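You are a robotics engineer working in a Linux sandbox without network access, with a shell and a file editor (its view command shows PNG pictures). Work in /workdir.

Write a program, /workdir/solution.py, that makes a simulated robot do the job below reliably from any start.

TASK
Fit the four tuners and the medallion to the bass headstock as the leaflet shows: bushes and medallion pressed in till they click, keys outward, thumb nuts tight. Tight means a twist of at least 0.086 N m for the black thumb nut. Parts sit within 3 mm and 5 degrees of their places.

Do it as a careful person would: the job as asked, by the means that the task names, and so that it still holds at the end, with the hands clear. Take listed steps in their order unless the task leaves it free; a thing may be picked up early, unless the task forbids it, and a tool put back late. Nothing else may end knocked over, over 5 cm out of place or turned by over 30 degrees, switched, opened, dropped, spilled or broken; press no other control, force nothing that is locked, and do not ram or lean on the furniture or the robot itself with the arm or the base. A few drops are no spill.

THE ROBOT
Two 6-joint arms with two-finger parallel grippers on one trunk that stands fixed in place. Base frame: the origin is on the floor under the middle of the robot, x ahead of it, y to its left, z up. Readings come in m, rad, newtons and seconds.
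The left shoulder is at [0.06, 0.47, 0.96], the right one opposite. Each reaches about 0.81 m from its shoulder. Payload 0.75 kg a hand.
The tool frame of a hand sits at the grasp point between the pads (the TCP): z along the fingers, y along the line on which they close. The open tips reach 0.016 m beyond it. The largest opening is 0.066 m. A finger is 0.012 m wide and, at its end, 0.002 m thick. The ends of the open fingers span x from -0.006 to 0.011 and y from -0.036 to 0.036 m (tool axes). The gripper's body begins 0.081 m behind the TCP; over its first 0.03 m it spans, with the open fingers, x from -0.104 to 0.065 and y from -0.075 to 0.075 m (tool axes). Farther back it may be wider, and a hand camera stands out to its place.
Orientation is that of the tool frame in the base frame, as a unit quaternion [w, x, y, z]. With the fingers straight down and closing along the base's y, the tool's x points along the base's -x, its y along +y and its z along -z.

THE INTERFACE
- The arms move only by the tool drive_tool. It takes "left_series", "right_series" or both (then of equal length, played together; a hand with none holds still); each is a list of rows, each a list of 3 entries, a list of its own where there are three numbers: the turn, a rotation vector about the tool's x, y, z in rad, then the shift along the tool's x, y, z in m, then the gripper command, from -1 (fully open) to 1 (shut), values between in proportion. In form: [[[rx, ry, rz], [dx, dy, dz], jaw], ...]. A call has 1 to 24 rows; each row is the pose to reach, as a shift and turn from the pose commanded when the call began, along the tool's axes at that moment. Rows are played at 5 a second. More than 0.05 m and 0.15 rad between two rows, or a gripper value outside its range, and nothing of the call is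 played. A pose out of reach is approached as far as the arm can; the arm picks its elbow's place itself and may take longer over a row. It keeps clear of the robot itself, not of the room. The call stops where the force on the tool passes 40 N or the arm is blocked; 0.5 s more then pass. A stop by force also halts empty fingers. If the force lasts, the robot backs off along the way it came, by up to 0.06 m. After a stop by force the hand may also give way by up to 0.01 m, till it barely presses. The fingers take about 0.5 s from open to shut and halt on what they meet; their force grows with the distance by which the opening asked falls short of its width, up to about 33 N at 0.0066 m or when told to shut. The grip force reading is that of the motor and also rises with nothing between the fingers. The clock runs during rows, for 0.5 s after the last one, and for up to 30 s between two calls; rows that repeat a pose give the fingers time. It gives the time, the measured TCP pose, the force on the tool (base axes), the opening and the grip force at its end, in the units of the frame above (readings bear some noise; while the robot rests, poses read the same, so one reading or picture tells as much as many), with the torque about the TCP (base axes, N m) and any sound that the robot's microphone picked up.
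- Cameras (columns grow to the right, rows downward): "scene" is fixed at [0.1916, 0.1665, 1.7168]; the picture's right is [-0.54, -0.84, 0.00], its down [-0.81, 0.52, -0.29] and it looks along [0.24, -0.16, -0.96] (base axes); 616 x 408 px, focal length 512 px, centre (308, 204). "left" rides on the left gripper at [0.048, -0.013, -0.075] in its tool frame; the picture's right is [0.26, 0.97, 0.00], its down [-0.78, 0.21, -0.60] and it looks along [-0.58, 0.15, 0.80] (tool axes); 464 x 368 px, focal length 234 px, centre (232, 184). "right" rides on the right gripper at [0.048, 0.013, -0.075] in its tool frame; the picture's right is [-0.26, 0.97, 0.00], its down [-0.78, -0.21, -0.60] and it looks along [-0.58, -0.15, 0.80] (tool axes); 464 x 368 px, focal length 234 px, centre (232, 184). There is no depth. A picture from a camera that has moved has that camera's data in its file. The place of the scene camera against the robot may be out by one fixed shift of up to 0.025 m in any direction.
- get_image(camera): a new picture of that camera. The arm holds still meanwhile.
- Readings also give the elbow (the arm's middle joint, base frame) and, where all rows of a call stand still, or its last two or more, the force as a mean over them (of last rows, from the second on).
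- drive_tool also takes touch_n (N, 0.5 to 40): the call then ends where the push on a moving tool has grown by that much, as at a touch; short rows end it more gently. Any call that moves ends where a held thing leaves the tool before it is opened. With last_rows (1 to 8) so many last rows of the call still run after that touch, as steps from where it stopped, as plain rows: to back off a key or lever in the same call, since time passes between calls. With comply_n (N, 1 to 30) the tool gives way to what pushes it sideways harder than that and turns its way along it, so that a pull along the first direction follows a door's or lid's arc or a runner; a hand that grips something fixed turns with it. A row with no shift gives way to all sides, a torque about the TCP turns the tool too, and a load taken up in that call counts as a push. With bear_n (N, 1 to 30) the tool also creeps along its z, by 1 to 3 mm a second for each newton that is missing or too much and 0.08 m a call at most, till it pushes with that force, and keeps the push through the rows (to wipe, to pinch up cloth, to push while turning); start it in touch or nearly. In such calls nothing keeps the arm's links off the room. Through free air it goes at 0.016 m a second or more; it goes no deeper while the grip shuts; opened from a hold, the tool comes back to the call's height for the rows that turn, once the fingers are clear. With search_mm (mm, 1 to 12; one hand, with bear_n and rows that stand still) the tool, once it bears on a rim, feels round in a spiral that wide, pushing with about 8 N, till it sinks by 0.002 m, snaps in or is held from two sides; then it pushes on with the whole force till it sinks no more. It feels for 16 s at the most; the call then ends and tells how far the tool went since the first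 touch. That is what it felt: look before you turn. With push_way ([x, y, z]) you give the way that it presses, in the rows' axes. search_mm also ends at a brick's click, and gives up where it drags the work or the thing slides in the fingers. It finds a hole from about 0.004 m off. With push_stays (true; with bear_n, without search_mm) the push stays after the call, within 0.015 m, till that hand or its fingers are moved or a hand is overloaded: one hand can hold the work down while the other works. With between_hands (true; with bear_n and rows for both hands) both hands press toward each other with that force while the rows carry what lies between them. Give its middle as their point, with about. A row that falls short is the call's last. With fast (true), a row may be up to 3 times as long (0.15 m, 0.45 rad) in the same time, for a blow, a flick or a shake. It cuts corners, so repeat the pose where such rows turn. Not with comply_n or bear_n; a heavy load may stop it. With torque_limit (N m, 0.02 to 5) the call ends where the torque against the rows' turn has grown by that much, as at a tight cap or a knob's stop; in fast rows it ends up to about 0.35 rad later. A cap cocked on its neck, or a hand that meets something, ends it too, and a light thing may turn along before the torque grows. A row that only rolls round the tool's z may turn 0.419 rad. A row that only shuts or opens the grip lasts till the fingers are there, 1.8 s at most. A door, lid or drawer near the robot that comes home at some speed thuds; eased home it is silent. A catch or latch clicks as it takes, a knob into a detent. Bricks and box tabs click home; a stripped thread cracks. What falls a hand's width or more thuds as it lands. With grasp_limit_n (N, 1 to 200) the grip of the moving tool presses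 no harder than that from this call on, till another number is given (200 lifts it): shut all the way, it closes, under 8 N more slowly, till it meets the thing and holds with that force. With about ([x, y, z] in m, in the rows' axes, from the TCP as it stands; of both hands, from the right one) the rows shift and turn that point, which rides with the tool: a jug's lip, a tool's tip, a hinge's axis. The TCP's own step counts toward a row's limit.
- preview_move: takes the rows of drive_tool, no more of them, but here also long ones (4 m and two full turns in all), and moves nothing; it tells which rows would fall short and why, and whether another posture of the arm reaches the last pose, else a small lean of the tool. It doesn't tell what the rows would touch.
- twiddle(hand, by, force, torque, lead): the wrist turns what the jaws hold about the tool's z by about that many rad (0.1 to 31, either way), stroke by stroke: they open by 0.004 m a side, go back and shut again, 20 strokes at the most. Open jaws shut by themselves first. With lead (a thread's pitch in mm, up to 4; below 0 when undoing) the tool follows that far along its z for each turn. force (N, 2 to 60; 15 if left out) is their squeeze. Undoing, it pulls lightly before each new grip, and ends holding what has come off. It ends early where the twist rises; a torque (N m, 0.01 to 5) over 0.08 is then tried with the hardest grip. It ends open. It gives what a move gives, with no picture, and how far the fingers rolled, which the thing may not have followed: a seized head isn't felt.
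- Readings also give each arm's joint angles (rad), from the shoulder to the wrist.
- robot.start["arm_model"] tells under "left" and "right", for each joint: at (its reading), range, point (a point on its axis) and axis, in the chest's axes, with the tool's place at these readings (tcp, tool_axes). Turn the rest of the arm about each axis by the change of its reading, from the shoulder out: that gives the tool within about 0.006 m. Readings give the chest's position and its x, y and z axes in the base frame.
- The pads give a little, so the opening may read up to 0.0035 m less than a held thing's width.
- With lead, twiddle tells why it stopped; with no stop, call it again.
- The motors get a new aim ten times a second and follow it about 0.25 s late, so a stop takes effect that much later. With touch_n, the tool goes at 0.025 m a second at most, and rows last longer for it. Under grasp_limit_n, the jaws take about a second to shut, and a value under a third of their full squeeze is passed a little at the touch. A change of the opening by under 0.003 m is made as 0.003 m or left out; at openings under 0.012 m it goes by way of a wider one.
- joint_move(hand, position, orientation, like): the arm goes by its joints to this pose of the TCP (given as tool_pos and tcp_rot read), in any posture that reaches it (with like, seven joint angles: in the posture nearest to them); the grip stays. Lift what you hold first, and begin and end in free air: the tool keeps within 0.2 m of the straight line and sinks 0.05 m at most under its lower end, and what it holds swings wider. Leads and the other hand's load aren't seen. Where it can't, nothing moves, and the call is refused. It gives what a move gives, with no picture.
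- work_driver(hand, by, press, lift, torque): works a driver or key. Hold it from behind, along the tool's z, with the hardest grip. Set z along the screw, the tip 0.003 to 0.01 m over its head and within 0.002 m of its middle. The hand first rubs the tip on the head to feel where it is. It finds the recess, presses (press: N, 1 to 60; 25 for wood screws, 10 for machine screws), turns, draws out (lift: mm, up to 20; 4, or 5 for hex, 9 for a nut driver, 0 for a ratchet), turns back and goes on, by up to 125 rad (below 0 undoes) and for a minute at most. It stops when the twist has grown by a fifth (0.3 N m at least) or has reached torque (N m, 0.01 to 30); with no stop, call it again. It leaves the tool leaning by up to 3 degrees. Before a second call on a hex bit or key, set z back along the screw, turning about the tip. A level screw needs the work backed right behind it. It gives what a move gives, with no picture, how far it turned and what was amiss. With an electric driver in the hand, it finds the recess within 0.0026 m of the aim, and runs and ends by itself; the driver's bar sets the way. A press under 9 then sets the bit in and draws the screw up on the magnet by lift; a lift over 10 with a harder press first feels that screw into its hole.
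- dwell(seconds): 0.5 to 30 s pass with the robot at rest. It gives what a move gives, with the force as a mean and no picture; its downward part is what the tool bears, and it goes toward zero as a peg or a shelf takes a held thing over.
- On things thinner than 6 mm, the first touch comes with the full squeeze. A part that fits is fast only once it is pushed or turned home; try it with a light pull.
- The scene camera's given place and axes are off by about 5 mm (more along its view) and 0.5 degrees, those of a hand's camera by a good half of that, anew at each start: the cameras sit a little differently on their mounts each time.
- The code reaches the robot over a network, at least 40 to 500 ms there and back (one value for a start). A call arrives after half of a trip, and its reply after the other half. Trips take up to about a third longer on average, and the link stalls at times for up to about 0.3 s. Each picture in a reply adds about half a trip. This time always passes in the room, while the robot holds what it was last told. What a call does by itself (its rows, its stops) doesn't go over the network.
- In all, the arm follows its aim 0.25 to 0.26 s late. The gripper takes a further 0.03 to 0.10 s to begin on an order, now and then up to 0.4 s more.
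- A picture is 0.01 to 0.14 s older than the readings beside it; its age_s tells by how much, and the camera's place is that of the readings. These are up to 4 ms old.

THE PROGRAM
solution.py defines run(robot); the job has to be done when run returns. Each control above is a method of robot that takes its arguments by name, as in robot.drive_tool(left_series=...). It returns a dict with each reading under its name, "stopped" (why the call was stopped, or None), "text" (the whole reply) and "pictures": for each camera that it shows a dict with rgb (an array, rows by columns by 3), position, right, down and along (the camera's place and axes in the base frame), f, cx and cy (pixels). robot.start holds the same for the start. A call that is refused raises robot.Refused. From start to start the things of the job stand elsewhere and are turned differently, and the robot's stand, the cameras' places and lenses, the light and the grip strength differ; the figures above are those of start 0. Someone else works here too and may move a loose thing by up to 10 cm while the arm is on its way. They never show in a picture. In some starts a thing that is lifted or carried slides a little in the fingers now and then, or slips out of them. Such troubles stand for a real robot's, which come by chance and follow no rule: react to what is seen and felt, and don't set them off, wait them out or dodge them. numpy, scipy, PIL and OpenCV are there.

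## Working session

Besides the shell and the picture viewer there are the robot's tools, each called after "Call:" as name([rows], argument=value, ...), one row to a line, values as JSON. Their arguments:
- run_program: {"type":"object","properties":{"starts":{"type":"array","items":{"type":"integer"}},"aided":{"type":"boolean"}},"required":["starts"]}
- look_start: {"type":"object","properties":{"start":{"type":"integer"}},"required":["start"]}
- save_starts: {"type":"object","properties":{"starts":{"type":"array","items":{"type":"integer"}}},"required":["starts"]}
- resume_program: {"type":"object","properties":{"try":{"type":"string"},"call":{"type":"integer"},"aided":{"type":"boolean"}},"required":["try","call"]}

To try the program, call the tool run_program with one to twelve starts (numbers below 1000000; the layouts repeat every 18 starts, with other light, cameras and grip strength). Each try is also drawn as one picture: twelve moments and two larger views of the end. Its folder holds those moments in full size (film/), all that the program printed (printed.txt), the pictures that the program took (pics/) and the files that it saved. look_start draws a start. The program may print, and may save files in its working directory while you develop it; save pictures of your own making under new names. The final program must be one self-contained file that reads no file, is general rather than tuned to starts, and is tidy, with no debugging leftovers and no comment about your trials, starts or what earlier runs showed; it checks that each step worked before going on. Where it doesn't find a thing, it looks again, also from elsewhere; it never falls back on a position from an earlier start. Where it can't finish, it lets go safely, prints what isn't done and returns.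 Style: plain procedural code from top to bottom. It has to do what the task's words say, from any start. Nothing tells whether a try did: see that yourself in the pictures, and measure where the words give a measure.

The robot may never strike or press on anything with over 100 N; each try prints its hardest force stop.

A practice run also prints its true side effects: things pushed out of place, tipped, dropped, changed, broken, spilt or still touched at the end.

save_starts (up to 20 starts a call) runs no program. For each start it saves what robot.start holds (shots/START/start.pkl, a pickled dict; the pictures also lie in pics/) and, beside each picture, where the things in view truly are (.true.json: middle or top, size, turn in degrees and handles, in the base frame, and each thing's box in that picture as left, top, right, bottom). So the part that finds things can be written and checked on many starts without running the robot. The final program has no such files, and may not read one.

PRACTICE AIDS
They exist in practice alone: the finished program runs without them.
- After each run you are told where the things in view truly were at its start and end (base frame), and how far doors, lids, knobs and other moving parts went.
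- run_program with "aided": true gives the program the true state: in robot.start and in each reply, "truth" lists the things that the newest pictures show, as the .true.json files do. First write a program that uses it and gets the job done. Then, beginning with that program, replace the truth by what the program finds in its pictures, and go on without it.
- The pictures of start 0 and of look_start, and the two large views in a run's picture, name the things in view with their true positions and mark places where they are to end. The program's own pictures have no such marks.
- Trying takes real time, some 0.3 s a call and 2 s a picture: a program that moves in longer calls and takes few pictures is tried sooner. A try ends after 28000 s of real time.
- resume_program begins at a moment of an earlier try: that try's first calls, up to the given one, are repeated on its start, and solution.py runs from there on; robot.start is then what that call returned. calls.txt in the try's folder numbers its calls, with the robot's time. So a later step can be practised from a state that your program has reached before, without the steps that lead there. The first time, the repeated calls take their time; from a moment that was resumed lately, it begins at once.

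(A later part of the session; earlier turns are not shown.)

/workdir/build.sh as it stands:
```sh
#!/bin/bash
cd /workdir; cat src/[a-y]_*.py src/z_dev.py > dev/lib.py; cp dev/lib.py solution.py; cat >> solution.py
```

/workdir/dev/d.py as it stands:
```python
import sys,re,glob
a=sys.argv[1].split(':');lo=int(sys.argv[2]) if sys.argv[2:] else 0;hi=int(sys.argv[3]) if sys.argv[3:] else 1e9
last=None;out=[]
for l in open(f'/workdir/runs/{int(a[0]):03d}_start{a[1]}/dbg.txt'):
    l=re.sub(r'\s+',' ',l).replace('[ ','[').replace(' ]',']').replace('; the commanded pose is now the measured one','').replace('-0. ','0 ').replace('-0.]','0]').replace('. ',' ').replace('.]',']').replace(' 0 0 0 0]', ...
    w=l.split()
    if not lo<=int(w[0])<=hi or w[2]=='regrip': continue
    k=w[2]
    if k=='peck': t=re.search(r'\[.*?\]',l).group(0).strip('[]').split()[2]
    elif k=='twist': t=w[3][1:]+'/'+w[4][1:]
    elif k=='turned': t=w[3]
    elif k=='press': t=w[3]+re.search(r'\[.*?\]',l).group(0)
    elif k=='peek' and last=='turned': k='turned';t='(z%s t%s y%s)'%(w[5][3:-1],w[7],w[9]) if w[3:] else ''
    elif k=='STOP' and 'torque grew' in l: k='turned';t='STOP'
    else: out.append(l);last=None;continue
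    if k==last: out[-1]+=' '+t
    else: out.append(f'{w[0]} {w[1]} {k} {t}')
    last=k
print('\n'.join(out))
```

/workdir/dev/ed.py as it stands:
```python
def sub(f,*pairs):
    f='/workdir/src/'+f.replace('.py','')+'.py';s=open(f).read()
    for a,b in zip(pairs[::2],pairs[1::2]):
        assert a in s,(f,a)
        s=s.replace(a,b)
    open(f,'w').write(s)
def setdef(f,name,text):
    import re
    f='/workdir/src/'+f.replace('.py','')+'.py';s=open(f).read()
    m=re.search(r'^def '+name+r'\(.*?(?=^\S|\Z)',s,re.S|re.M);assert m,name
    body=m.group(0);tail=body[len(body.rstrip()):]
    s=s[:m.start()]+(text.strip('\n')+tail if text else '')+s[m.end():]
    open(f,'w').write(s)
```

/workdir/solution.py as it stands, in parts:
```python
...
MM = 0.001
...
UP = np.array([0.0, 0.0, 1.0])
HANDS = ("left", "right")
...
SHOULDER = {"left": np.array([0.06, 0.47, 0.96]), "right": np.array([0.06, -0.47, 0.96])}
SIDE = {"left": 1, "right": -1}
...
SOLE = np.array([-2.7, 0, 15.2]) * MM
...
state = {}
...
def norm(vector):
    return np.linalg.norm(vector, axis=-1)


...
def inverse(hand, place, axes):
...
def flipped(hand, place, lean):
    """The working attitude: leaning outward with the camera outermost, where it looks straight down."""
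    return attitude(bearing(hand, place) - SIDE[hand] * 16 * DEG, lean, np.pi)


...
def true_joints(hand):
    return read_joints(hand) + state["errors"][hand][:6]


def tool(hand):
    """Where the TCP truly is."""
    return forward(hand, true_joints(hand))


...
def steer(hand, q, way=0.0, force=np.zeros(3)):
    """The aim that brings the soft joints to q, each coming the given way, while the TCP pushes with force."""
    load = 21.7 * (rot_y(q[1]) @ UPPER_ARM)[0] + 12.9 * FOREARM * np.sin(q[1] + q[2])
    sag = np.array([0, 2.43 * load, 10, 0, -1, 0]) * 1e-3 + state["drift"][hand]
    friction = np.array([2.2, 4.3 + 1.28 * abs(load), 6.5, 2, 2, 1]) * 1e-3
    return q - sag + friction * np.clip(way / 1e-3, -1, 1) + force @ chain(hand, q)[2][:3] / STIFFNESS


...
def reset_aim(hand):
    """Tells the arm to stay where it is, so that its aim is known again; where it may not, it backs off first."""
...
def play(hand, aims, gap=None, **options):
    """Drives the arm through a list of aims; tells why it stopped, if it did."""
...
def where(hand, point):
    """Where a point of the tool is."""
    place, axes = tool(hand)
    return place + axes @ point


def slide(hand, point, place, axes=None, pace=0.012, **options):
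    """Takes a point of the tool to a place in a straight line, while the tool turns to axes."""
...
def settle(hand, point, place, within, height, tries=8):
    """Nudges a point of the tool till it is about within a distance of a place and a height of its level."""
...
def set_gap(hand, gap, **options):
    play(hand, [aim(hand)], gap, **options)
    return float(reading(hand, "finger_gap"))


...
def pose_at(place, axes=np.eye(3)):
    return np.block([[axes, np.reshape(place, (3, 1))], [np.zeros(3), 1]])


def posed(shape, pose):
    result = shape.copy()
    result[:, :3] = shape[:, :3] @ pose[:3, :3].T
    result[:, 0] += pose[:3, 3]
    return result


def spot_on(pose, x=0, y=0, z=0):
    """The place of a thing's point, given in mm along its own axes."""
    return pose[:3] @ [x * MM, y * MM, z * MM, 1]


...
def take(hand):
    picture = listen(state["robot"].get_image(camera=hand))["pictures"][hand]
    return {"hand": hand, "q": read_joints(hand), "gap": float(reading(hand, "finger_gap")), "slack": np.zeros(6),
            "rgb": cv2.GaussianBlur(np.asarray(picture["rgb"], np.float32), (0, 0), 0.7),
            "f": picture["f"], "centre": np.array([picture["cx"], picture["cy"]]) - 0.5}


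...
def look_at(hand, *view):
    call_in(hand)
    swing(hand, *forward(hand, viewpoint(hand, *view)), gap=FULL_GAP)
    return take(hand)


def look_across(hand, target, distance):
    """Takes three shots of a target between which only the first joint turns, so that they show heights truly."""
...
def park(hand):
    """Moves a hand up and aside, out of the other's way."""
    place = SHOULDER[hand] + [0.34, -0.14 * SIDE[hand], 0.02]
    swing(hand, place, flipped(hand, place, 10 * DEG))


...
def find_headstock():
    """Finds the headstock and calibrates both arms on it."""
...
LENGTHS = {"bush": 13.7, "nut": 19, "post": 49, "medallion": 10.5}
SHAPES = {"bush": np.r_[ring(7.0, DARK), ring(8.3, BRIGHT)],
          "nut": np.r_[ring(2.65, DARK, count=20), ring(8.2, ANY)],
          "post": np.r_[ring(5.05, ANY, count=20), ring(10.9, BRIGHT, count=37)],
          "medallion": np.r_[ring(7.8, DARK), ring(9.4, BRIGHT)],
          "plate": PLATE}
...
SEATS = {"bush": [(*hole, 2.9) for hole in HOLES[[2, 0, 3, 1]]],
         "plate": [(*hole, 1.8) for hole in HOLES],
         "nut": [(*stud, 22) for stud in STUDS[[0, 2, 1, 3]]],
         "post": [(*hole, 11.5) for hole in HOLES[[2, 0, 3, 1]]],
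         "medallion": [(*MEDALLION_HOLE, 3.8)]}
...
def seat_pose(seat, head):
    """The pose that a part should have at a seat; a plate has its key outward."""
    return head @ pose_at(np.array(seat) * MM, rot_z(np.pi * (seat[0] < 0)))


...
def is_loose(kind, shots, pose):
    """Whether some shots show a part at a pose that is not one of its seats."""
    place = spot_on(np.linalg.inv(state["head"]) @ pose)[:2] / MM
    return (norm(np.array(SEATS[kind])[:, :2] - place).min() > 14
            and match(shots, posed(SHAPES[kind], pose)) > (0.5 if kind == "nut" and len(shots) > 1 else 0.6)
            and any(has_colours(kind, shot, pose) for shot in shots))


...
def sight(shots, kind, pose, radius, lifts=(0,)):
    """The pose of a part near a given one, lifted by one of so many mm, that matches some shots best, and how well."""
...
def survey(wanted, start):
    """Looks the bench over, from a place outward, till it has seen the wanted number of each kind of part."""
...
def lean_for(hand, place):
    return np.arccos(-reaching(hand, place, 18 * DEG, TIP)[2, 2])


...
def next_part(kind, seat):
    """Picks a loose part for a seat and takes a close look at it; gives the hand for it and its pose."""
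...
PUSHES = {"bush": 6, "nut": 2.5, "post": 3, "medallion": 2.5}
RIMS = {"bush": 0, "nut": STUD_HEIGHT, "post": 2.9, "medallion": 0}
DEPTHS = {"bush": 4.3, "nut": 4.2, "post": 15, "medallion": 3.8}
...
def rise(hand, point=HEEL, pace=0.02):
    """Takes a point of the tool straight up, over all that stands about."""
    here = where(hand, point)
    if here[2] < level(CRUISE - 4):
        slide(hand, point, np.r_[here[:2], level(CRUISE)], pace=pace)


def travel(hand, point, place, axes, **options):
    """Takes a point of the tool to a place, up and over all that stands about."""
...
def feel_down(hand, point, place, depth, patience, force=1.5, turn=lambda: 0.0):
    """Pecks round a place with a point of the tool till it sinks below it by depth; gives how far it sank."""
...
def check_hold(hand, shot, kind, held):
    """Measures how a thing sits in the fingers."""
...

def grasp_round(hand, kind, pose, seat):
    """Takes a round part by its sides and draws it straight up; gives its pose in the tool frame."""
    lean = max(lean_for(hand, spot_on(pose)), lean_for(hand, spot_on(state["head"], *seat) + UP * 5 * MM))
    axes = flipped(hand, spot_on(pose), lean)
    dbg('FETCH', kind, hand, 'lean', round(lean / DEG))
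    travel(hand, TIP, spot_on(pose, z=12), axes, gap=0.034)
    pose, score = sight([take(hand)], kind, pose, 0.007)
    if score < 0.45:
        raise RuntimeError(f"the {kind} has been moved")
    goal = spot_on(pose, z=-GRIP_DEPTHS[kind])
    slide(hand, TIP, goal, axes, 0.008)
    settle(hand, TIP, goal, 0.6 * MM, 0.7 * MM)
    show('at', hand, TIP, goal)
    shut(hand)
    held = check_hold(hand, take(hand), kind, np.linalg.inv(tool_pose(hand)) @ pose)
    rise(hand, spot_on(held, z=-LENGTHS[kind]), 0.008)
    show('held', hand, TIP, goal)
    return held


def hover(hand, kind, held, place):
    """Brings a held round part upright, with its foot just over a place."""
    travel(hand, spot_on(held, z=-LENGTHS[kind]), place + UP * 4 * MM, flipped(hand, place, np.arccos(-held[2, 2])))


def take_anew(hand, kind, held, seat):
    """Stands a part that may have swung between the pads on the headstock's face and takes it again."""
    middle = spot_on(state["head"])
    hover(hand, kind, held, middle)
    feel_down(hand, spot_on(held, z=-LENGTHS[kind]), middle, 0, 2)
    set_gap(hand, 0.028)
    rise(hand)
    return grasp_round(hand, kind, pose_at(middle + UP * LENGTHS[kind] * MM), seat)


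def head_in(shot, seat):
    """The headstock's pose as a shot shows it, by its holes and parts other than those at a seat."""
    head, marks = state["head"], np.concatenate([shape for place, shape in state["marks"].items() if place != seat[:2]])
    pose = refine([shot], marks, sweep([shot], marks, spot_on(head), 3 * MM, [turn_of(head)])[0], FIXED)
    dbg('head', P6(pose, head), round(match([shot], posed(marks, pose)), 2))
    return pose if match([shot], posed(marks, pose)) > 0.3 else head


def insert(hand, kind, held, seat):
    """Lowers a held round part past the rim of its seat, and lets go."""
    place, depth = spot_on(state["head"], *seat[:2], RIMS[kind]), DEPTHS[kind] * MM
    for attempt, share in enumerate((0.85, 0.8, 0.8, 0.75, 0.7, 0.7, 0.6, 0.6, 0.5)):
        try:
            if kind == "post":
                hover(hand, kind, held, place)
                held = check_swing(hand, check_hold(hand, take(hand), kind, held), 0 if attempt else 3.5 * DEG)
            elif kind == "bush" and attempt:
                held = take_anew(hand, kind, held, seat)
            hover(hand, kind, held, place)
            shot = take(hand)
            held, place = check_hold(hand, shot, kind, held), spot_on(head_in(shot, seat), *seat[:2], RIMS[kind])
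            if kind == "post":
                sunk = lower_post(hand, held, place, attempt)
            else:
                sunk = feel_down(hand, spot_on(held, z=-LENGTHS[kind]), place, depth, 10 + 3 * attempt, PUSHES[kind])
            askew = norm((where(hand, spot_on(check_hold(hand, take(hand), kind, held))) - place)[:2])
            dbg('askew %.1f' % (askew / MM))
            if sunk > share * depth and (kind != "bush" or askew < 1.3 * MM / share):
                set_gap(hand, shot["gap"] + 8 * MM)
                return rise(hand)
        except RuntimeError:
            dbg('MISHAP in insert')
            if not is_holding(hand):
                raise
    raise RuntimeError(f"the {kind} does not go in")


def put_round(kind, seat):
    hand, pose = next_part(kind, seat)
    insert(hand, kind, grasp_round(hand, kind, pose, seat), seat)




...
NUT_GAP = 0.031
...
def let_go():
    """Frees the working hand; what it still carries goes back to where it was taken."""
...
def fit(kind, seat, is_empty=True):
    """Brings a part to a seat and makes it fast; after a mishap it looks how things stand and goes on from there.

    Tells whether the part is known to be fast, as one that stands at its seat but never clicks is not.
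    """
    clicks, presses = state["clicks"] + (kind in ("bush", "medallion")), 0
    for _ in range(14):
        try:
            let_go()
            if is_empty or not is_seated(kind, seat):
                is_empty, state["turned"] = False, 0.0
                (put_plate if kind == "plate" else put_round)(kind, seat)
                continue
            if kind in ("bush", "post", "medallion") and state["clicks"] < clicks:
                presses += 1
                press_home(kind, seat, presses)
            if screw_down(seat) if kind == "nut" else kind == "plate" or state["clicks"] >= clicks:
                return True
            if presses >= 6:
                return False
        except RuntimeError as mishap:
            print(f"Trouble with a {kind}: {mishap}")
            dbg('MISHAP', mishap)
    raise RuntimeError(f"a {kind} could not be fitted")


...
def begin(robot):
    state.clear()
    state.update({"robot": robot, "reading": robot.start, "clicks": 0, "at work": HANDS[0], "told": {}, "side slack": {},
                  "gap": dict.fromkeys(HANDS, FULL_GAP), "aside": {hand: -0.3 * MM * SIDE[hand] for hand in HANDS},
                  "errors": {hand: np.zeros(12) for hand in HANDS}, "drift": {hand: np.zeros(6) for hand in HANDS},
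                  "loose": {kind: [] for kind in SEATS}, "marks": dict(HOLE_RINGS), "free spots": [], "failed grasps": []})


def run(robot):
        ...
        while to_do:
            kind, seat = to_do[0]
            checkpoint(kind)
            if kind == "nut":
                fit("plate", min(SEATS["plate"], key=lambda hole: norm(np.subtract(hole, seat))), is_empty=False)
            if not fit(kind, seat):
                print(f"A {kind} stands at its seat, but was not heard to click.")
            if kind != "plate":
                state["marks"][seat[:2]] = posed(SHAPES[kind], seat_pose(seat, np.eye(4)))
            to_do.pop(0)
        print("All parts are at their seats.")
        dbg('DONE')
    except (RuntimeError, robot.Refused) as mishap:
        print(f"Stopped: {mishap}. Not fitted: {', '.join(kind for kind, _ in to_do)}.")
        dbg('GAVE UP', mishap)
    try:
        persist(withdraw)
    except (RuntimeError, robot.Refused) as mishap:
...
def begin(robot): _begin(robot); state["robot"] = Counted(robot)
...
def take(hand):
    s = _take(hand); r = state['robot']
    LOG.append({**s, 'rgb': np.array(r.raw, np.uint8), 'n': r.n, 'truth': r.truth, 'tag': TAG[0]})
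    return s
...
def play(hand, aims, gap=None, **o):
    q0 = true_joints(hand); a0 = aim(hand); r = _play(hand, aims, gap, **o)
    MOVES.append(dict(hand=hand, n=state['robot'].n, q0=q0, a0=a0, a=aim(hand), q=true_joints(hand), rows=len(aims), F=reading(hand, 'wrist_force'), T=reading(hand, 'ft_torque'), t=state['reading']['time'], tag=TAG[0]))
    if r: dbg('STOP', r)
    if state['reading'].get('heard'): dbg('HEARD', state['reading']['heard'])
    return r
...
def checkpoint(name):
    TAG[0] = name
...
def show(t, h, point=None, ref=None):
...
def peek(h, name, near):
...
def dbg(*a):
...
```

```bash
cd /workdir; python dev/d.py 63:42 915 935 | cut -c1-170; for r in 68:121:1525:1540 68:124:1090:1105 ; do IFS=: read a b c d <<< $r; python dev/d.py $a:$b $c $d | cut -c1-150; done; grep -h " hold " runs/06[368]_start*/dbg.txt | tr -d '[]' | awk '{d=sqrt($4*$4+$5*$5); g=$(NF); for(i=1;i<=NF;i++) if($i=="gap") g=$(i+1); k=(g<0.006)?"plate":(g<0.0175)?"bush/nut":(g<0.0195)?"med":"post"; n[k]++; if(d>1.2) m[k]++} END{for(k in n) print k,n[k],m[k]+0}'
```

```text
919 1332s sight3 [0.2 -0.2 -3.3 0 0 0] 0.67
919 1332s FETCH nut right lean 27
922 1335s sight1 [0.3 0.3] 0.81
923 1337s at [0.3 -0.1 0.2] F [-2 0 0] gap 0.034
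925 1338s hold [0.6 0.4] 0.8 tilt 0.0 gap 0.0163 [0.361, -0.22, 0.767] tilt 0 yaw -90.0
928 1343s STOP stopped in row 11 (right hand): the held thing left the tool
928 1343s MISHAP stopped in row 11 (right hand): the held thing left the tool
1529 2585s at [1.5 -0.4 1] F [1 -1 -1] gap 0.0341
1531 2586s hold [0.6 0] 0.75 tilt 0.0 gap 0.0212
1534 2590s STOP stopped in row 5 (right hand): the held thing left the tool
1534 2590s MISHAP stopped in row 5 (right hand): the held thing left the tool
1091 1764s sight3 [-0.7 0.7 -0.1 0 0 0] 0.8
1091 1764s FETCH post left lean 26
1094 1767s sight1 [0 0.1] 0.8
1096 1771s at [-0.3 0 0.5] F [6 0 -2] gap 0.0339
1098 1772s hold [0.3 -0.3] 0.77 tilt 0.0 gap 0.0211
1101 1776s STOP stopped in row 6 (left hand): the held thing left the tool
1101 1776s MISHAP stopped in row 6 (left hand): the held thing left the tool
bush/nut 1318 40
med 84 0
plate 97 37
post 487 11
```

```bash
cd /workdir; cat > src/g_bush.py <<'E'


# ---------------------------------------------------------------- pressing

PROUD = 1.0
NUT_HEAD = 9.5
PEG_HEIGHT = 10
PRESS_FORCES = range(5, 30, 3)


def land_on(hand, top):
    """Sets the fingertips lightly on the middle of a top; tells whether they have got there."""
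    for _ in range(4):
        settle(hand, SOLE, top + UP * 2.2 * MM, 0.6 * MM, 0.8 * MM)
        is_borne = feel_down(hand, SOLE, top, 2.7 * MM, 2) < 2.7 * MM
        show('over', hand, SOLE, top)
        if is_borne and norm((where(hand, SOLE) - top)[:2]) < 1.2 * MM:
            return True
        slide(hand, SOLE, where(hand, SOLE) + UP * 3 * MM)
    return False


def bear_down(hand, forces):
    """Pushes harder and harder, till a click or till the fingers skid, and lifts off."""
    clicks, q, start, axes = state["clicks"], true_joints(hand), where(hand, SOLE), tool(hand)[1]
    for force in forces:
        stopped = play(hand, [steer(hand, q, np.eye(6)[1], -UP * force)] * 2)
        slip = where(hand, SOLE) - start
        show('press %d' % force, hand, SOLE, start)
        if stopped or state["clicks"] > clicks or norm(slip[:2]) > 2 * MM or -slip[2] > 4 * MM:
            break
    peek(hand, 'bush', start)
    play(hand, [steer(hand, q)] + [steer(hand, inverse(hand, start + UP * 5 * MM - axes @ SOLE, axes))] * 2)


def press_top(hand, top, forces, gap=0):
    """Presses on a solid top with the fingertips, so far apart."""
    travel(hand, SOLE, top + UP * 5 * MM, flipped(hand, top, lean_for(hand, top)), gap=gap)
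    if land_on(hand, top):
        bear_down(hand, forces)
    rise(hand)


def press_home(seat, lift=0, gap=0):
    """Presses on what stands proud at a seat, or on what lies on that and is so many mm higher."""
    hand = state["at work"]
    head = head_in(look_at(hand, spot_on(state["head"], *seat), 0.135), seat)
    press_top(hand, spot_on(head, *seat) + UP * (PROUD + lift) * MM, PRESS_FORCES, gap)


def in_bush(seat):
    """The pose of a nut that lies in the bush at a seat."""
    return pose_at(spot_on(state["head"], *seat) + UP * NUT_HEAD * MM)


def press_bush(hand, punch, seat):
    """Lays the nut that is at punch in a bush and presses on it till the bush clicks."""
    clicks = state["clicks"]
    insert(hand, "nut", grasp_round(hand, "nut", punch, seat), seat, seat[2] + PROUD, NUT_HEAD - 1)
    for _ in range(5):
        press_home(seat, NUT_HEAD, 8 * MM)
        if state["clicks"] > clicks:
            return
    print("A bush stands at its seat, but was not heard to click.")


def put_on_peg(hand, held, home):
    """Stands a held nut where it was found."""
    foot = spot_on(home, z=-LENGTHS["nut"])
    for patience in range(8, 24, 3):
        hover(hand, "nut", held, foot + UP * PEG_HEIGHT * MM)
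        held = check_hold(hand, take(hand), "nut", held)
        if feel_down(hand, spot_on(held, z=-LENGTHS["nut"]), foot, 0, patience, PUSHES["nut"]) > -3 * MM:
            set_gap(hand, NUT_GAP)
            state["loose"]["nut"].append(home)
            peek(hand, 'nut', foot)
            return rise(hand)
    raise RuntimeError("the nut does not go back onto its peg")


def find_punch(hand):
    """The pose of a nut that has been left in a bush, or None."""
    for pose in map(in_bush, SEATS["bush"]):
        shots = look_across(hand, spot_on(pose), 0.135)
        if is_loose("nut", shots, sight(shots, "nut", pose, 3 * MM)[0]):
            return pose
    return None


def press_bushes():
    """Presses the bushes home with a thumb nut for a punch: fingertips would skid off their thin rims."""
    to_do, hand, home = list(SEATS["bush"]), None, None
    for _ in range(6):
        try:
            let_go()
            punch = find_punch(hand) if hand else None
            if punch is None:
                hand, home = next_part("nut", SEATS["nut"][0])
                punch = home
            while to_do:
                press_bush(hand, punch, to_do[0])
                mark("bush", to_do[0])
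                punch = in_bush(to_do.pop(0))
            return put_on_peg(hand, grasp_round(hand, "nut", punch, home), home)
        except RuntimeError as mishap:
            print(f"Trouble with pressing the bushes: {mishap}")
            dbg('MISHAP', mishap)
    raise RuntimeError("the bushes could not be pressed home")
E
cat > /tmp/e.py <<'E'
from ed import *
sub('g_bush','''    insert(hand, "nut", grasp_round(hand, "nut", punch, seat), seat, seat[2] + PROUD, NUT_HEAD - 1)
''','''    held = grasp_round(hand, "nut", punch, spot_on(state["head"], *seat))
    insert(hand, "nut", held, seat, seat[2] + PROUD, NUT_HEAD - 1)
''','grasp_round(hand, "nut", punch, home), home)','grasp_round(hand, "nut", punch, spot_on(home)), home)')
sub('f_skill','''def grasp_round(hand, kind, pose, seat):
    """Takes a round part by its sides and draws it straight up; gives its pose in the tool frame."""
    lean = max(lean_for(hand, spot_on(pose)), lean_for(hand, spot_on(state["head"], *seat) + UP * 5 * MM))
''','''def grasp_round(hand, kind, pose, bound_for):
    """Takes a round part by its sides and draws it straight up; gives its pose in the tool frame."""
    lean = max(lean_for(hand, spot_on(pose)), lean_for(hand, bound_for + UP * 5 * MM))
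''','pose_at(middle + UP * LENGTHS[kind] * MM), seat)','pose_at(middle + UP * LENGTHS[kind] * MM), spot_on(state["head"], *seat))',
'''def insert(hand, kind, held, seat):
    """Lowers a held round part past the rim of its seat, and lets go."""
    place, depth = spot_on(state["head"], *seat[:2], RIMS[kind]), DEPTHS[kind] * MM
''','''def insert(hand, kind, held, seat, rim, depth):
    """Lowers a held round part at a seat by depth past the height of a rim, and lets go."""
    place, depth = spot_on(state["head"], *seat[:2], rim), depth * MM
''','spot_on(head_in(shot, seat), *seat[:2], RIMS[kind])','spot_on(head_in(shot, seat), *seat[:2], rim)',
'    insert(hand, kind, grasp_round(hand, kind, pose, seat), seat)','    insert(hand, kind, grasp_round(hand, kind, pose, spot_on(state["head"], *seat)), seat, RIMS[kind], DEPTHS[kind])',
'''def head_in(shot, seat):''','''def mark(kind, seat, proud=0.0):
    """Notes a round part at a seat, so many mm proud of it, as a mark by which the headstock is seen."""
    state["marks"][seat[:2]] = posed(SHAPES[kind], seat_pose(seat, pose_at(UP * proud * MM)))


def head_in(shot, seat):''')
sub('m_job',''', "aside": {hand: -0.3 * MM * SIDE[hand] for hand in HANDS},''',',',
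'''state["clicks"] + (kind in ("bush", "medallion")), 0''','''state["clicks"] + (kind == "medallion"), 0''',
'''if kind in ("bush", "post", "medallion") and state["clicks"] < clicks:''','''if kind in ("post", "medallion") and state["clicks"] < clicks:''',
'press_home(kind, seat, presses)','press_home(seat)',
'''else kind == "plate" or state["clicks"] >= clicks:''','''else kind in ("bush", "plate") or state["clicks"] >= clicks:''',
'''                state["marks"][seat[:2]] = posed(SHAPES[kind], seat_pose(seat, np.eye(4)))
''','''                mark(kind, seat, PROUD * (kind == "bush"))
            if seat == SEATS["bush"][-1]:
                checkpoint('punch')
                press_bushes()
''')
E
cd dev; PYTHONPATH=. python /tmp/e.py && cd .. && cat > dev/x_b.py <<'E'

def _run(robot):
    begin(robot)
    for hand in HANDS: reset_aim(hand)
    for hand in HANDS: park(hand)
    find_headstock()
    survey({'bush': 4, 'nut': 4}, SHOULDER['right'])
    for seat in SEATS['bush']:
        checkpoint('bush'); fit('bush', seat); mark('bush', seat, PROUD)
    checkpoint('punch'); press_bushes()
    dbg('FIND', find_punch('left'))
    dbg('END', [t['centre'] for t in state['robot'].truth if 'bush' in t['name']])
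E
./build.sh < dev/x_b.py && python -m py_compile solution.py && echo ok; python -m pyflakes solution.py 2>/dev/null | head
```

```text
ok
```

Call:
run_program(starts=[122,40,104,106,129,37,28], aided=true)

```text
start 122: the program ran to its end; ended at 604 s after 506 calls; force stops 0; side effects: none; picture: runs/072_start122/film.png
truly, at the start (base frame, m): tuner plate middle [0.461, 0.171, 0.746], turned -117.0 degrees; geared string post middle [0.441, -0.069, 0.769], turned -90.0 degrees; tuner plate middle [0.409, 0.295, 0.746], turned -127.0 degrees; geared string post middle [0.441, -0.123, 0.769], turned -90.0 degrees; tuner plate middle [0.591, 0.203, 0.746], turned -87.0 degrees; geared string post middle [0.441, -0.177, 0.769], turned -90.0 degrees; tuner plate middle [0.697, 0.299, 0.746], turned -47.0 degrees; geared string post middle [0.441, -0.231, 0.769], turned -90.0 degrees; brass bush middle [0.358, 0.165, 0.757], turned -92.0 degrees; black thumb nut middle [0.361, -0.07, 0.766], turned -90.0 degrees; brass bush middle [0.368, 0.115, 0.757], turned -98.0 degrees; black thumb nut middle [0.361, -0.12, 0.766], turned -90.0 degrees; brass bush middle [0.361, 0.08, 0.757], turned -90.0 degrees; black thumb nut middle [0.361, -0.17, 0.766], turned -90.0 degrees; brass bush middle [0.353, 0.016, 0.757], turned -89.0 degrees; black thumb nut middle [0.361, -0.22, 0.766], turned -90.0 degrees
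truly, at the end (base frame, m): tuner plate middle [0.461, 0.171, 0.746], turned -117.0 degrees; geared string post middle [0.441, -0.069, 0.769], turned -90.0 degrees; tuner plate middle [0.409, 0.295, 0.746], turned -127.0 degrees; tuner plate middle [0.591, 0.203, 0.746], turned -87.0 degrees; geared string post middle [0.441, -0.177, 0.769], turned -90.0 degrees; tuner plate middle [0.697, 0.299, 0.746], turned -47.0 degrees; geared string post middle [0.441, -0.231, 0.769], turned -90.0 degrees; brass bush middle [0.512, 0.108, 0.78], turned -78.0 degrees; black thumb nut middle [0.361, -0.07, 0.766], turned -76.0 degrees; brass bush middle [0.554, 0.088, 0.78], turned -85.0 degrees; black thumb nut middle [0.361, -0.12, 0.766], turned -90.0 degrees; brass bush middle [0.512, 0.038, 0.78], turned -77.0 degrees; black thumb nut middle [0.361, -0.17, 0.766], turned -90.0 degrees; brass bush middle [0.554, 0.018, 0.78], turned -71.0 degrees; black thumb nut middle [0.361, -0.22, 0.766], turned -90.0 degrees; tuner leaflet middle [0.712, -0.062, 0.873], turned -87.0 degrees

start 40: the program ran to its end; ended at 574 s after 447 calls; force stops 0; side effects: none; picture: runs/072_start40/film.png
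truly, at the start (base frame, m): tuner plate middle [0.46, 0.17, 0.746], turned -61.0 degrees; geared string post middle [0.441, -0.069, 0.769], turned -90.0 degrees; tuner plate middle [0.473, 0.305, 0.746], turned -94.0 degrees; geared string post middle [0.441, -0.123, 0.769], turned -90.0 degrees; tuner plate middle [0.576, 0.202, 0.746], turned -76.0 degrees; geared string post middle [0.441, -0.177, 0.769], turned -90.0 degrees; tuner plate middle [0.614, 0.349, 0.746], turned -57.0 degrees; geared string post middle [0.441, -0.231, 0.769], turned -90.0 degrees; brass bush middle [0.349, 0.189, 0.757], turned -89.0 degrees; black thumb nut middle [0.361, -0.07, 0.766], turned -90.0 degrees; brass bush middle [0.361, 0.13, 0.757], turned -90.0 degrees; black thumb nut middle [0.361, -0.12, 0.766], turned -90.0 degrees; brass bush middle [0.365, 0.096, 0.757], turned -93.0 degrees; black thumb nut middle [0.361, -0.17, 0.766], turned -90.0 degrees; brass bush middle [0.361, 0.03, 0.757], turned -90.0 degrees; black thumb nut middle [0.361, -0.22, 0.766], turned -90.0 degrees
truly, at the end (base frame, m): tuner plate middle [0.46, 0.17, 0.746], turned -61.0 degrees; geared string post middle [0.441, -0.069, 0.769], turned -90.0 degrees; tuner plate middle [0.473, 0.305, 0.746], turned -94.0 degrees; tuner plate middle [0.576, 0.202, 0.746], turned -76.0 degrees; geared string post middle [0.441, -0.177, 0.769], turned -90.0 degrees; tuner plate middle [0.614, 0.349, 0.746], turned -57.0 degrees; geared string post middle [0.441, -0.231, 0.769], turned -90.0 degrees; brass bush middle [0.512, 0.108, 0.78], turned -77.0 degrees; black thumb nut middle [0.361, -0.07, 0.766], turned -78.0 degrees; brass bush middle [0.554, 0.088, 0.78], turned -81.0 degrees; black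 thumb nut middle [0.361, -0.12, 0.766], turned -90.0 degrees; brass bush middle [0.512, 0.038, 0.78], turned -88.0 degrees; black thumb nut middle [0.361, -0.17, 0.766], turned -90.0 degrees; brass bush middle [0.554, 0.018, 0.78], turned -69.0 degrees; black thumb nut middle [0.361, -0.22, 0.766], turned -90.0 degrees; tuner leaflet middle [0.741, 0.073, 0.873], turned -89.0 degrees

start 104: the program ran to its end; ended at 699 s after 448 calls; force stops 1, the hardest at 40 N; side effects: none; picture: runs/072_start104/film.png
truly, at the start (base frame, m): tuner plate middle [0.461, 0.171, 0.746], turned -117.0 degrees; geared string post middle [0.441, -0.069, 0.769], turned -90.0 degrees; tuner plate middle [0.409, 0.295, 0.746], turned -127.0 degrees; geared string post middle [0.441, -0.123, 0.769], turned -90.0 degrees; tuner plate middle [0.591, 0.203, 0.746], turned -87.0 degrees; geared string post middle [0.441, -0.177, 0.769], turned -90.0 degrees; tuner plate middle [0.697, 0.299, 0.746], turned -47.0 degrees; geared string post middle [0.441, -0.231, 0.769], turned -90.0 degrees; brass bush middle [0.358, 0.165, 0.757], turned -92.0 degrees; black thumb nut middle [0.361, -0.07, 0.766], turned -90.0 degrees; brass bush middle [0.368, 0.115, 0.757], turned -98.0 degrees; black thumb nut middle [0.361, -0.12, 0.766], turned -90.0 degrees; brass bush middle [0.361, 0.08, 0.757], turned -90.0 degrees; black thumb nut middle [0.361, -0.17, 0.766], turned -90.0 degrees; brass bush middle [0.353, 0.016, 0.757], turned -89.0 degrees; black thumb nut middle [0.361, -0.22, 0.766], turned -90.0 degrees
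truly, at the end (base frame, m): tuner plate middle [0.461, 0.171, 0.746], turned -117.0 degrees; geared string post middle [0.441, -0.069, 0.769], turned -90.0 degrees; tuner plate middle [0.409, 0.295, 0.746], turned -127.0 degrees; geared string post middle [0.441, -0.123, 0.769], turned -90.0 degrees; tuner plate middle [0.591, 0.203, 0.746], turned -87.0 degrees; geared string post middle [0.441, -0.177, 0.769], turned -90.0 degrees; tuner plate middle [0.697, 0.299, 0.746], turned -47.0 degrees; geared string post middle [0.441, -0.231, 0.769], turned -90.0 degrees; brass bush middle [0.512, 0.108, 0.78], turned -89.0 degrees; black thumb nut middle [0.36, -0.07, 0.766], turned -79.0 degrees; brass bush middle [0.554, 0.088, 0.78], turned -85.0 degrees; black thumb nut middle [0.361, -0.12, 0.766], turned -90.0 degrees; brass bush middle [0.512, 0.038, 0.78], turned -84.0 degrees; black thumb nut middle [0.361, -0.17, 0.766], turned -90.0 degrees; brass bush middle [0.554, 0.018, 0.78], turned -75.0 degrees; black thumb nut middle [0.361, -0.22, 0.766], turned -90.0 degrees

start 106: the program ran to its end; ended at 622 s after 501 calls; force stops 0; side effects: none; picture: runs/072_start106/film.png
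truly, at the start (base frame, m): tuner plate middle [0.45, 0.182, 0.746], turned -67.0 degrees; geared string post middle [0.441, -0.069, 0.769], turned -90.0 degrees; tuner plate middle [0.414, 0.327, 0.746], turned -74.0 degrees; geared string post middle [0.441, -0.123, 0.769], turned -90.0 degrees; tuner plate middle [0.579, 0.196, 0.746], turned -77.0 degrees; geared string post middle [0.441, -0.177, 0.769], turned -90.0 degrees; tuner plate middle [0.579, 0.319, 0.746], turned -84.0 degrees; geared string post middle [0.441, -0.231, 0.769], turned -90.0 degrees; brass bush middle [0.354, 0.166, 0.757], turned -99.0 degrees; black thumb nut middle [0.361, -0.07, 0.766], turned -90.0 degrees; brass bush middle [0.361, 0.13, 0.757], turned -90.0 degrees; black thumb nut middle [0.361, -0.12, 0.766], turned -90.0 degrees; brass bush middle [0.361, 0.08, 0.757], turned -90.0 degrees; black thumb nut middle [0.361, -0.17, 0.766], turned -90.0 degrees; brass bush middle [0.368, 0.015, 0.757], turned -90.0 degrees; black thumb nut middle [0.361, -0.22, 0.766], turned -90.0 degrees
truly, at the end (base frame, m): tuner plate middle [0.45, 0.182, 0.746], turned -67.0 degrees; geared string post middle [0.441, -0.069, 0.769], turned -90.0 degrees; tuner plate middle [0.414, 0.327, 0.746], turned -74.0 degrees; tuner plate middle [0.579, 0.196, 0.746], turned -77.0 degrees; geared string post middle [0.441, -0.177, 0.769], turned -90.0 degrees; tuner plate middle [0.579, 0.319, 0.746], turned -84.0 degrees; geared string post middle [0.441, -0.231, 0.769], turned -90.0 degrees; brass bush middle [0.512, 0.108, 0.78], turned -91.0 degrees; black thumb nut middle [0.361, -0.07, 0.766], turned -80.0 degrees; brass bush middle [0.554, 0.088, 0.78], turned -79.0 degrees; black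 thumb nut middle [0.361, -0.12, 0.766], turned -90.0 degrees; brass bush middle [0.512, 0.038, 0.78], turned -73.0 degrees; black thumb nut middle [0.361, -0.17, 0.766], turned -90.0 degrees; brass bush middle [0.554, 0.018, 0.78], turned -73.0 degrees; black thumb nut middle [0.361, -0.22, 0.766], turned -90.0 degrees; round blue medallion middle [0.361, -0.02, 0.757], turned -90.0 degrees

start 129: the program ran to its end; ended at 471 s after 416 calls; force stops 0; side effects: none; picture: runs/072_start129/film.png
truly, at the start (base frame, m): tuner plate middle [0.456, 0.178, 0.746], turned -79.0 degrees; geared string post middle [0.441, -0.069, 0.769], turned -90.0 degrees; tuner plate middle [0.464, 0.287, 0.746], turned -81.0 degrees; geared string post middle [0.441, -0.123, 0.769], turned -90.0 degrees; tuner plate middle [0.58, 0.207, 0.746], turned -89.0 degrees; geared string post middle [0.441, -0.177, 0.769], turned -90.0 degrees; tuner plate middle [0.685, 0.312, 0.746], turned -72.0 degrees; geared string post middle [0.441, -0.231, 0.769], turned -90.0 degrees; brass bush middle [0.354, 0.195, 0.757], turned -90.0 degrees; black thumb nut middle [0.361, -0.07, 0.766], turned -90.0 degrees; brass bush middle [0.358, 0.155, 0.757], turned -105.0 degrees; black thumb nut middle [0.361, -0.12, 0.766], turned -90.0 degrees; brass bush middle [0.363, 0.112, 0.757], turned -89.0 degrees; black thumb nut middle [0.361, -0.17, 0.766], turned -90.0 degrees; brass bush middle [0.355, 0.048, 0.757], turned -86.0 degrees; black thumb nut middle [0.361, -0.22, 0.766], turned -90.0 degrees
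truly, at the end (base frame, m): tuner plate middle [0.456, 0.178, 0.746], turned -79.0 degrees; geared string post middle [0.441, -0.069, 0.769], turned -90.0 degrees; tuner plate middle [0.464, 0.287, 0.746], turned -81.0 degrees; geared string post middle [0.441, -0.123, 0.769], turned -90.0 degrees; tuner plate middle [0.58, 0.207, 0.746], turned -89.0 degrees; geared string post middle [0.441, -0.177, 0.769], turned -90.0 degrees; geared string post middle [0.441, -0.231, 0.769], turned -90.0 degrees; brass bush middle [0.512, 0.108, 0.78], turned -88.0 degrees; black thumb nut middle [0.361, -0.071, 0.766], turned -87.0 degrees; brass bush middle [0.554, 0.088, 0.78], turned -93.0 degrees; black thumb nut middle [0.361, -0.12, 0.766], turned -90.0 degrees; brass bush middle [0.512, 0.038, 0.78], turned -83.0 degrees; black thumb nut middle [0.361, -0.17, 0.766], turned -90.0 degrees; brass bush middle [0.554, 0.018, 0.78], turned -69.0 degrees; black thumb nut middle [0.361, -0.22, 0.766], turned -90.0 degrees; round blue medallion middle [0.361, -0.02, 0.757], turned -90.0 degrees

start 37: the program ran to its end; ended at 552 s after 438 calls; force stops 0; side effects: none; picture: runs/072_start37/film.png
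truly, at the start (base frame, m): tuner plate middle [0.461, 0.142, 0.746], turned -88.0 degrees; geared string post middle [0.441, -0.069, 0.769], turned -90.0 degrees; tuner plate middle [0.433, 0.295, 0.746], turned -68.0 degrees; geared string post middle [0.441, -0.123, 0.769], turned -90.0 degrees; tuner plate middle [0.568, 0.176, 0.746], turned -80.0 degrees; geared string post middle [0.441, -0.177, 0.769], turned -90.0 degrees; tuner plate middle [0.571, 0.329, 0.746], turned -76.0 degrees; geared string post middle [0.441, -0.231, 0.769], turned -90.0 degrees; brass bush middle [0.361, 0.18, 0.757], turned -91.0 degrees; black thumb nut middle [0.361, -0.07, 0.766], turned -90.0 degrees; brass bush middle [0.361, 0.13, 0.757], turned -90.0 degrees; black thumb nut middle [0.361, -0.12, 0.766], turned -90.0 degrees; brass bush middle [0.35, 0.097, 0.757], turned -88.0 degrees; black thumb nut middle [0.361, -0.17, 0.766], turned -90.0 degrees; brass bush middle [0.361, 0.03, 0.757], turned -90.0 degrees; black thumb nut middle [0.361, -0.22, 0.766], turned -90.0 degrees
truly, at the end (base frame, m): tuner plate middle [0.461, 0.142, 0.746], turned -88.0 degrees; geared string post middle [0.441, -0.069, 0.769], turned -90.0 degrees; tuner plate middle [0.433, 0.295, 0.746], turned -68.0 degrees; geared string post middle [0.441, -0.123, 0.769], turned -90.0 degrees; tuner plate middle [0.568, 0.176, 0.746], turned -80.0 degrees; geared string post middle [0.441, -0.177, 0.769], turned -90.0 degrees; tuner plate middle [0.571, 0.329, 0.746], turned -76.0 degrees; geared string post middle [0.441, -0.231, 0.769], turned -90.0 degrees; brass bush middle [0.512, 0.108, 0.78], turned -82.0 degrees; black thumb nut middle [0.36, -0.07, 0.766], turned -78.0 degrees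; brass bush middle [0.554, 0.088, 0.78], turned -78.0 degrees; black thumb nut middle [0.361, -0.12, 0.766], turned -90.0 degrees; brass bush middle [0.512, 0.038, 0.78], turned -78.0 degrees; black thumb nut middle [0.361, -0.17, 0.766], turned -90.0 degrees; brass bush middle [0.554, 0.018, 0.78], turned -71.0 degrees; black thumb nut middle [0.361, -0.22, 0.766], turned -90.0 degrees

start 28: the program ran to its end; ended at 531 s after 446 calls; force stops 0; side effects: none; picture: runs/072_start28/film.png
truly, at the start (base frame, m): tuner plate middle [0.452, 0.125, 0.746], turned -86.0 degrees; geared string post middle [0.441, -0.069, 0.769], turned -90.0 degrees; tuner plate middle [0.443, 0.311, 0.746], turned -107.0 degrees; geared string post middle [0.441, -0.123, 0.769], turned -90.0 degrees; tuner plate middle [0.557, 0.202, 0.746], turned -80.0 degrees; geared string post middle [0.441, -0.177, 0.769], turned -90.0 degrees; tuner plate middle [0.583, 0.346, 0.746], turned -77.0 degrees; geared string post middle [0.441, -0.231, 0.769], turned -90.0 degrees; brass bush middle [0.361, 0.18, 0.757], turned -90.0 degrees; black thumb nut middle [0.361, -0.07, 0.766], turned -90.0 degrees; brass bush middle [0.361, 0.129, 0.757], turned -86.0 degrees; black thumb nut middle [0.361, -0.12, 0.766], turned -90.0 degrees; brass bush middle [0.361, 0.08, 0.757], turned -90.0 degrees; black thumb nut middle [0.361, -0.17, 0.766], turned -90.0 degrees; brass bush middle [0.354, 0.045, 0.757], turned -94.0 degrees; black thumb nut middle [0.361, -0.22, 0.766], turned -90.0 degrees
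truly, at the end (base frame, m): tuner plate middle [0.467, 0.045, 0.746], turned -79.0 degrees; geared string post middle [0.441, -0.069, 0.769], turned -90.0 degrees; tuner plate middle [0.443, 0.311, 0.746], turned -107.0 degrees; geared string post middle [0.441, -0.123, 0.769], turned -90.0 degrees; tuner plate middle [0.557, 0.202, 0.746], turned -80.0 degrees; geared string post middle [0.441, -0.177, 0.769], turned -90.0 degrees; geared string post middle [0.441, -0.231, 0.769], turned -90.0 degrees; brass bush middle [0.512, 0.108, 0.78], turned -94.0 degrees; black thumb nut middle [0.36, -0.069, 0.766], turned -89.0 degrees; brass bush middle [0.554, 0.088, 0.78], turned -73.0 degrees; black thumb nut middle [0.361, -0.12, 0.766], turned -90.0 degrees; brass bush middle [0.512, 0.038, 0.78], turned -80.0 degrees; black thumb nut middle [0.361, -0.17, 0.766], turned -90.0 degrees; brass bush middle [0.554, 0.018, 0.78], turned -84.0 degrees; black thumb nut middle [0.361, -0.22, 0.766], turned -90.0 degrees; round blue medallion middle [0.361, -0.02, 0.757], turned -90.0 degrees
```

```bash
cd /workdir; cat > dev/pu.py <<'E'
import sys,glob
for d in sorted(glob.glob(f'/workdir/runs/{int(sys.argv[1]):03d}_start*')):
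    L=[l.replace('[',' ').replace(']',' ').split() for l in open(d+'/dbg.txt')]
    on=False; out=[]
    for i,w in enumerate(L):
        if len(w)<3: continue
        if w[2]=='CHECKPOINT': on=w[3] in('punch','medallion')
        if not on: continue
        if w[2]=='FETCH': out.append('| '+w[4][0]+w[6])
        if w[2]=='askew': out.append('a'+w[3])
        if w[2]=='over': out.append(f'({w[3]},{w[4]},{w[5]})')
        if w[2]=='HEARD': out.append('!' if 'snap' in w else 'POP')
        if w[2] in('MISHAP','STOP','FIND','END'): out.append(' '.join(w[2:])[:110])
        if w[2]=='press' and (i+1==len(L) or L[i+1][2] not in('press','HEARD','STOP')): out.append(f'{w[3]}N>{w[4]},{w[5]},{w[6]}')
    print(d.split('start')[-1],' '.join(out))
E
python dev/pu.py 72
```

```text
104 | l18 a1.2 (0.6,0.7,0.3) ! 11N>0.5,0.,-1.9 | l18 a0.8 (-0.8,0.1,0.6) ! 14N>-0.5,-0.,-2.3 | l18 a0.9 (-0.2,0.2,0.7) STOP stopped in row 2 (left hand): the force on the tool passed its limit at 40 N (the readings are from after 11N>-0.4,0.1,1.1 | l26 a0.6 (0.1,0.2,0.5) ! 14N>-0.,-0.7,-2.1 | l27 FIND None END 0.512, 0.108, 0.78 , 0.554, 0.088, 0.78 , 0.512, 0.038, 0.78 , 0.554, 0.018, 0.78
106 | l18 a0.1 (0.6,-0.3,-0.6) ! 14N>0.2,0.6,-1.7 | l18 a0.2 (-0.4,-0.7,3.2) 5N>-1.4,-0.,-4.2 (0.6,0.4,-1.2) ! 8N>-0.1,0.2,-1.3 | l18 a0.9 (-0.5,-0.2,-0.3) ! 14N>-0.7,-0.,-1.9 | l29 a1.6 (-1.2,0.,2.) 14N>-3.2,0.8,-4.4 (-0.5,0.7,-1.8) ! 17N>-0.5,-0.1,-0.5 | l29 FIND None END 0.512, 0.108, 0.78 , 0.554, 0.088, 0.78 , 0.512, 0.038, 0.78 , 0.554, 0.018, 0.78
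122 | l18 a0.3 (0.,-0.3,0.4) 29N>-2.2,0.7,-2.7 (0.7,0.1,0.2) 29N>-1.5,-0.6,-2.3 (0.7,-0.4,0.3) 29N>-0.9,-0.3,-2.4 (0.6,-0.1,0.3) ! 17N>-0.,-0.4,-2.1 | l18 a0.3 (0.6,-0.3,0.2) ! 17N>-0.3,-0.4,-2.1 | l18 a0.5 (-0.2,-0.5,1.) ! 11N>0.4,0.2,-2.3 | l26 a0.6 (1.,0.3,0.2) ! 14N>-0.,0.,-2.1 | l27 FIND None END 0.512, 0.108, 0.78 , 0.554, 0.088, 0.78 , 0.512, 0.038, 0.78 , 0.554, 0.018, 0.78
129 | l18 a0.5 (-0.4,-0.4,0.9) ! 14N>0.3,0.3,-1.6 | l18 a0.6 (0.,0.,0.7) ! 14N>0.2,0.4,-1.7 | l18 a0.6 (0.7,0.4,-0.1) ! 17N>-0.,0.5,-1.4 | l29 a0.7 (0.3,0.2,0.4) ! 11N>-0.7,0.6,-1.4 | l29 FIND None END 0.512, 0.108, 0.78 , 0.554, 0.088, 0.78 , 0.512, 0.038, 0.78 , 0.554, 0.018, 0.78
28 | l18 a1.6 (-0.3,0.,0.6) ! 14N>-0.6,0.,-1.8 | l18 a1.5 (0.6,0.6,0.4) ! 11N>0.2,0.3,-1.7 | l18 a0.3 (-0.,0.5,0.5) ! 11N>-0.1,0.1,-1.6 | l29 a0.3 (-0.,-0.1,0.4) ! 14N>0.2,0.1,-1.7 | l29 FIND None END 0.512, 0.108, 0.78 , 0.554, 0.088, 0.78 , 0.512, 0.038, 0.78 , 0.554, 0.018, 0.78
37 | l18 a0.7 (-0.2,0.5,0.) ! 8N>0.3,0.1,-1.8 | l18 a1.3 (0.1,-0.3,0.) ! 11N>-0.,0.3,-1.8 | l18 a0.5 (0.5,-0.2,0.3) ! 20N>-0.2,0.2,-2.2 | l28 a0.3 (0.1,0.,0.5) ! 14N>-0.3,0.2,-2. | l28 FIND None END 0.512, 0.108, 0.78 , 0.554, 0.088, 0.78 , 0.512, 0.038, 0.78 , 0.554, 0.018, 0.78
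40 | l18 a0.5 (0.5,0.6,0.1) ! 14N>1.,-0.2,-1.7 | l18 a0.8 (-0.8,-0.2,0.1) ! 17N>-0.,0.3,-1.8 | l18 a0.8 (0.8,0.3,0.1) ! 17N>-0.4,0.,-1.4 | l29 a1.3 (-0.4,-0.4,0.3) ! 11N>0.1,-0.6,-1.7 | l29 FIND None END 0.512, 0.108, 0.78 , 0.554, 0.088, 0.78 , 0.512, 0.038, 0.78 , 0.554, 0.018, 0.78
```

```bash
cd /workdir; n=$(grep "CHECKPOINT punch" runs/072_start122/dbg.txt | cut -d' ' -f1); python dev/d.py 72:122 $n $((n+115)) | grep "over\|press\|peek\|askew\|hold" | cut -c1-260; n=$(grep "CHECKPOINT punch" runs/072_start106/dbg.txt | cut -d' ' -f1); python dev/d.py 72:106 $((n+150)) $((n+260)) | grep "over\|press\|peek\|askew\|peck" | cut -c1-200
```

```text
234 298s hold [-0.8 0.5] 0.87 tilt 0.0 gap 0.0169 [0.36, -0.07, 0.767] tilt 0 yaw -90.0
238 305s hold [-0.1 0.1 0 0 0 0.3] 0.65 tilt 0.4 gap 0.0169 [0.512, 0.106, 0.803] tilt 1 yaw -67.0
249 318s hold [0 0 0 0 0 0.6] 0.7 tilt 0.7 gap 0.0169 [0.512, 0.108, 0.789] tilt 0 yaw -66.0
249 318s askew 0.3
261 333s over [0 -0.3 0.4] F [4 0 0] gap 0.0076
262 334s press 5[0.1 -0.3 -0.4] 8[0.2 -0.2 -0.9] 11[-0.2 -0.4 -1.5] 14[-0.6 -0.5 -1.9] 17[-0.7 -0.6 -2] 20[-0.7 -0.6 -2.4] 23[-1.2 -0.6 -2.5] 26[-1.7 -0.4 -2.4] 29[-2.2 0.7 -2.7]
271 343s peek [0.512, 0.108, 0.78] tilt 6 yaw -84.0
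284 359s over [0.7 0.1 0.2] F [1 0 0] gap 0.0083
285 360s press 5[-0.2 -0.1 -0.4] 8[-0.1 -0.5 -0.7] 11[-0.9 -0.3 -1.4] 14[-1.2 -0.3 -1.7] 17[-1.3 -0.3 -1.8] 20[-1.3 -0.4 -2.1] 23[-1.4 -0.5 -2.2] 26[-1.6 -0.5 -2.2] 29[-1.5 -0.6 -2.3]
294 369s peek [0.512, 0.108, 0.78] tilt 5 yaw -82.0
307 385s over [0.7 -0.4 0.3] F [2 0 0] gap 0.0083
308 386s press 5[-0.1 -0.2 -0.4] 8[0 0.1 -0.6] 11[-0.8 -0.1 -1.4] 14[-1 0 -2] 17[-1 -0.1 -2.1] 20[-1.1 -0.1 -2.2] 23[-0.9 -0.2 -2.3] 26[-0.9 -0.1 -2.4] 29[-0.9 -0.3 -2.4]
317 395s peek [0.512, 0.108, 0.78] tilt 5 yaw -80.0
328 408s over [0.6 -0.1 0.3] F [-3 -1 2] gap 0.0076
329 410s press 5[0.1 -0.1 -0.5] 8[0 -0.2 -0.7] 11[0.1 -0.3 -0.9] 14[0 -0.3 -1.1]
333 414s press 17[0 -0.4 -2.1]
360 461s press 5[0.7 -0.4 -0.9] 8[0.1 -0.1 -0.9] 11[0.2 -0.1 -1]
363 464s press 14[-0.7 0 -1.9]
364 464s peek [0.512, 0.038, 0.78] tilt 0 yaw -73.0
378 482s peck -1.8 -3 -4.5 -5 -9.4
383 487s askew 1.6
397 504s peck 2.1 2.8 2
399 507s over [-1.2 0 2] F [-5 -1 -1] gap 0.0076
400 508s press 5[-1.1 -0.3 -3] 8[-1.2 -0.1 -3.2] 11[-1.8 0.4 -3.3] 14[-3.2 0.8 -4.4]
404 511s peek [0.554, 0.018, 0.78] tilt 6 yaw -74.0
414 524s peck -1 -1.3 -2.2 -1.5 -1.7 -1.8
419 530s over [-0.5 0.7 -1.8] F [14 0 1] gap 0.008
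420 531s press 5[-0.3 0.3 -0.1] 8[-0.9 0.8 -0.3] 11[-1 0.9 -0.4] 14[-0.9 0.9 -0.4]
424 536s press 17[-0.5 -0.1 -0.5]
425 536s peek [0.554, 0.018, 0.78] tilt 0 yaw -73.0
444 561s peck 16.3 15.7 13.5 11.9 10.3 9.6 8.1 8 6.2 6.3 5 6.4 5.1 4.5 3.7 3.7 4 1.4 0.8 0.8 0.8 0.8 1 0.7 1 1.3 0.8
```

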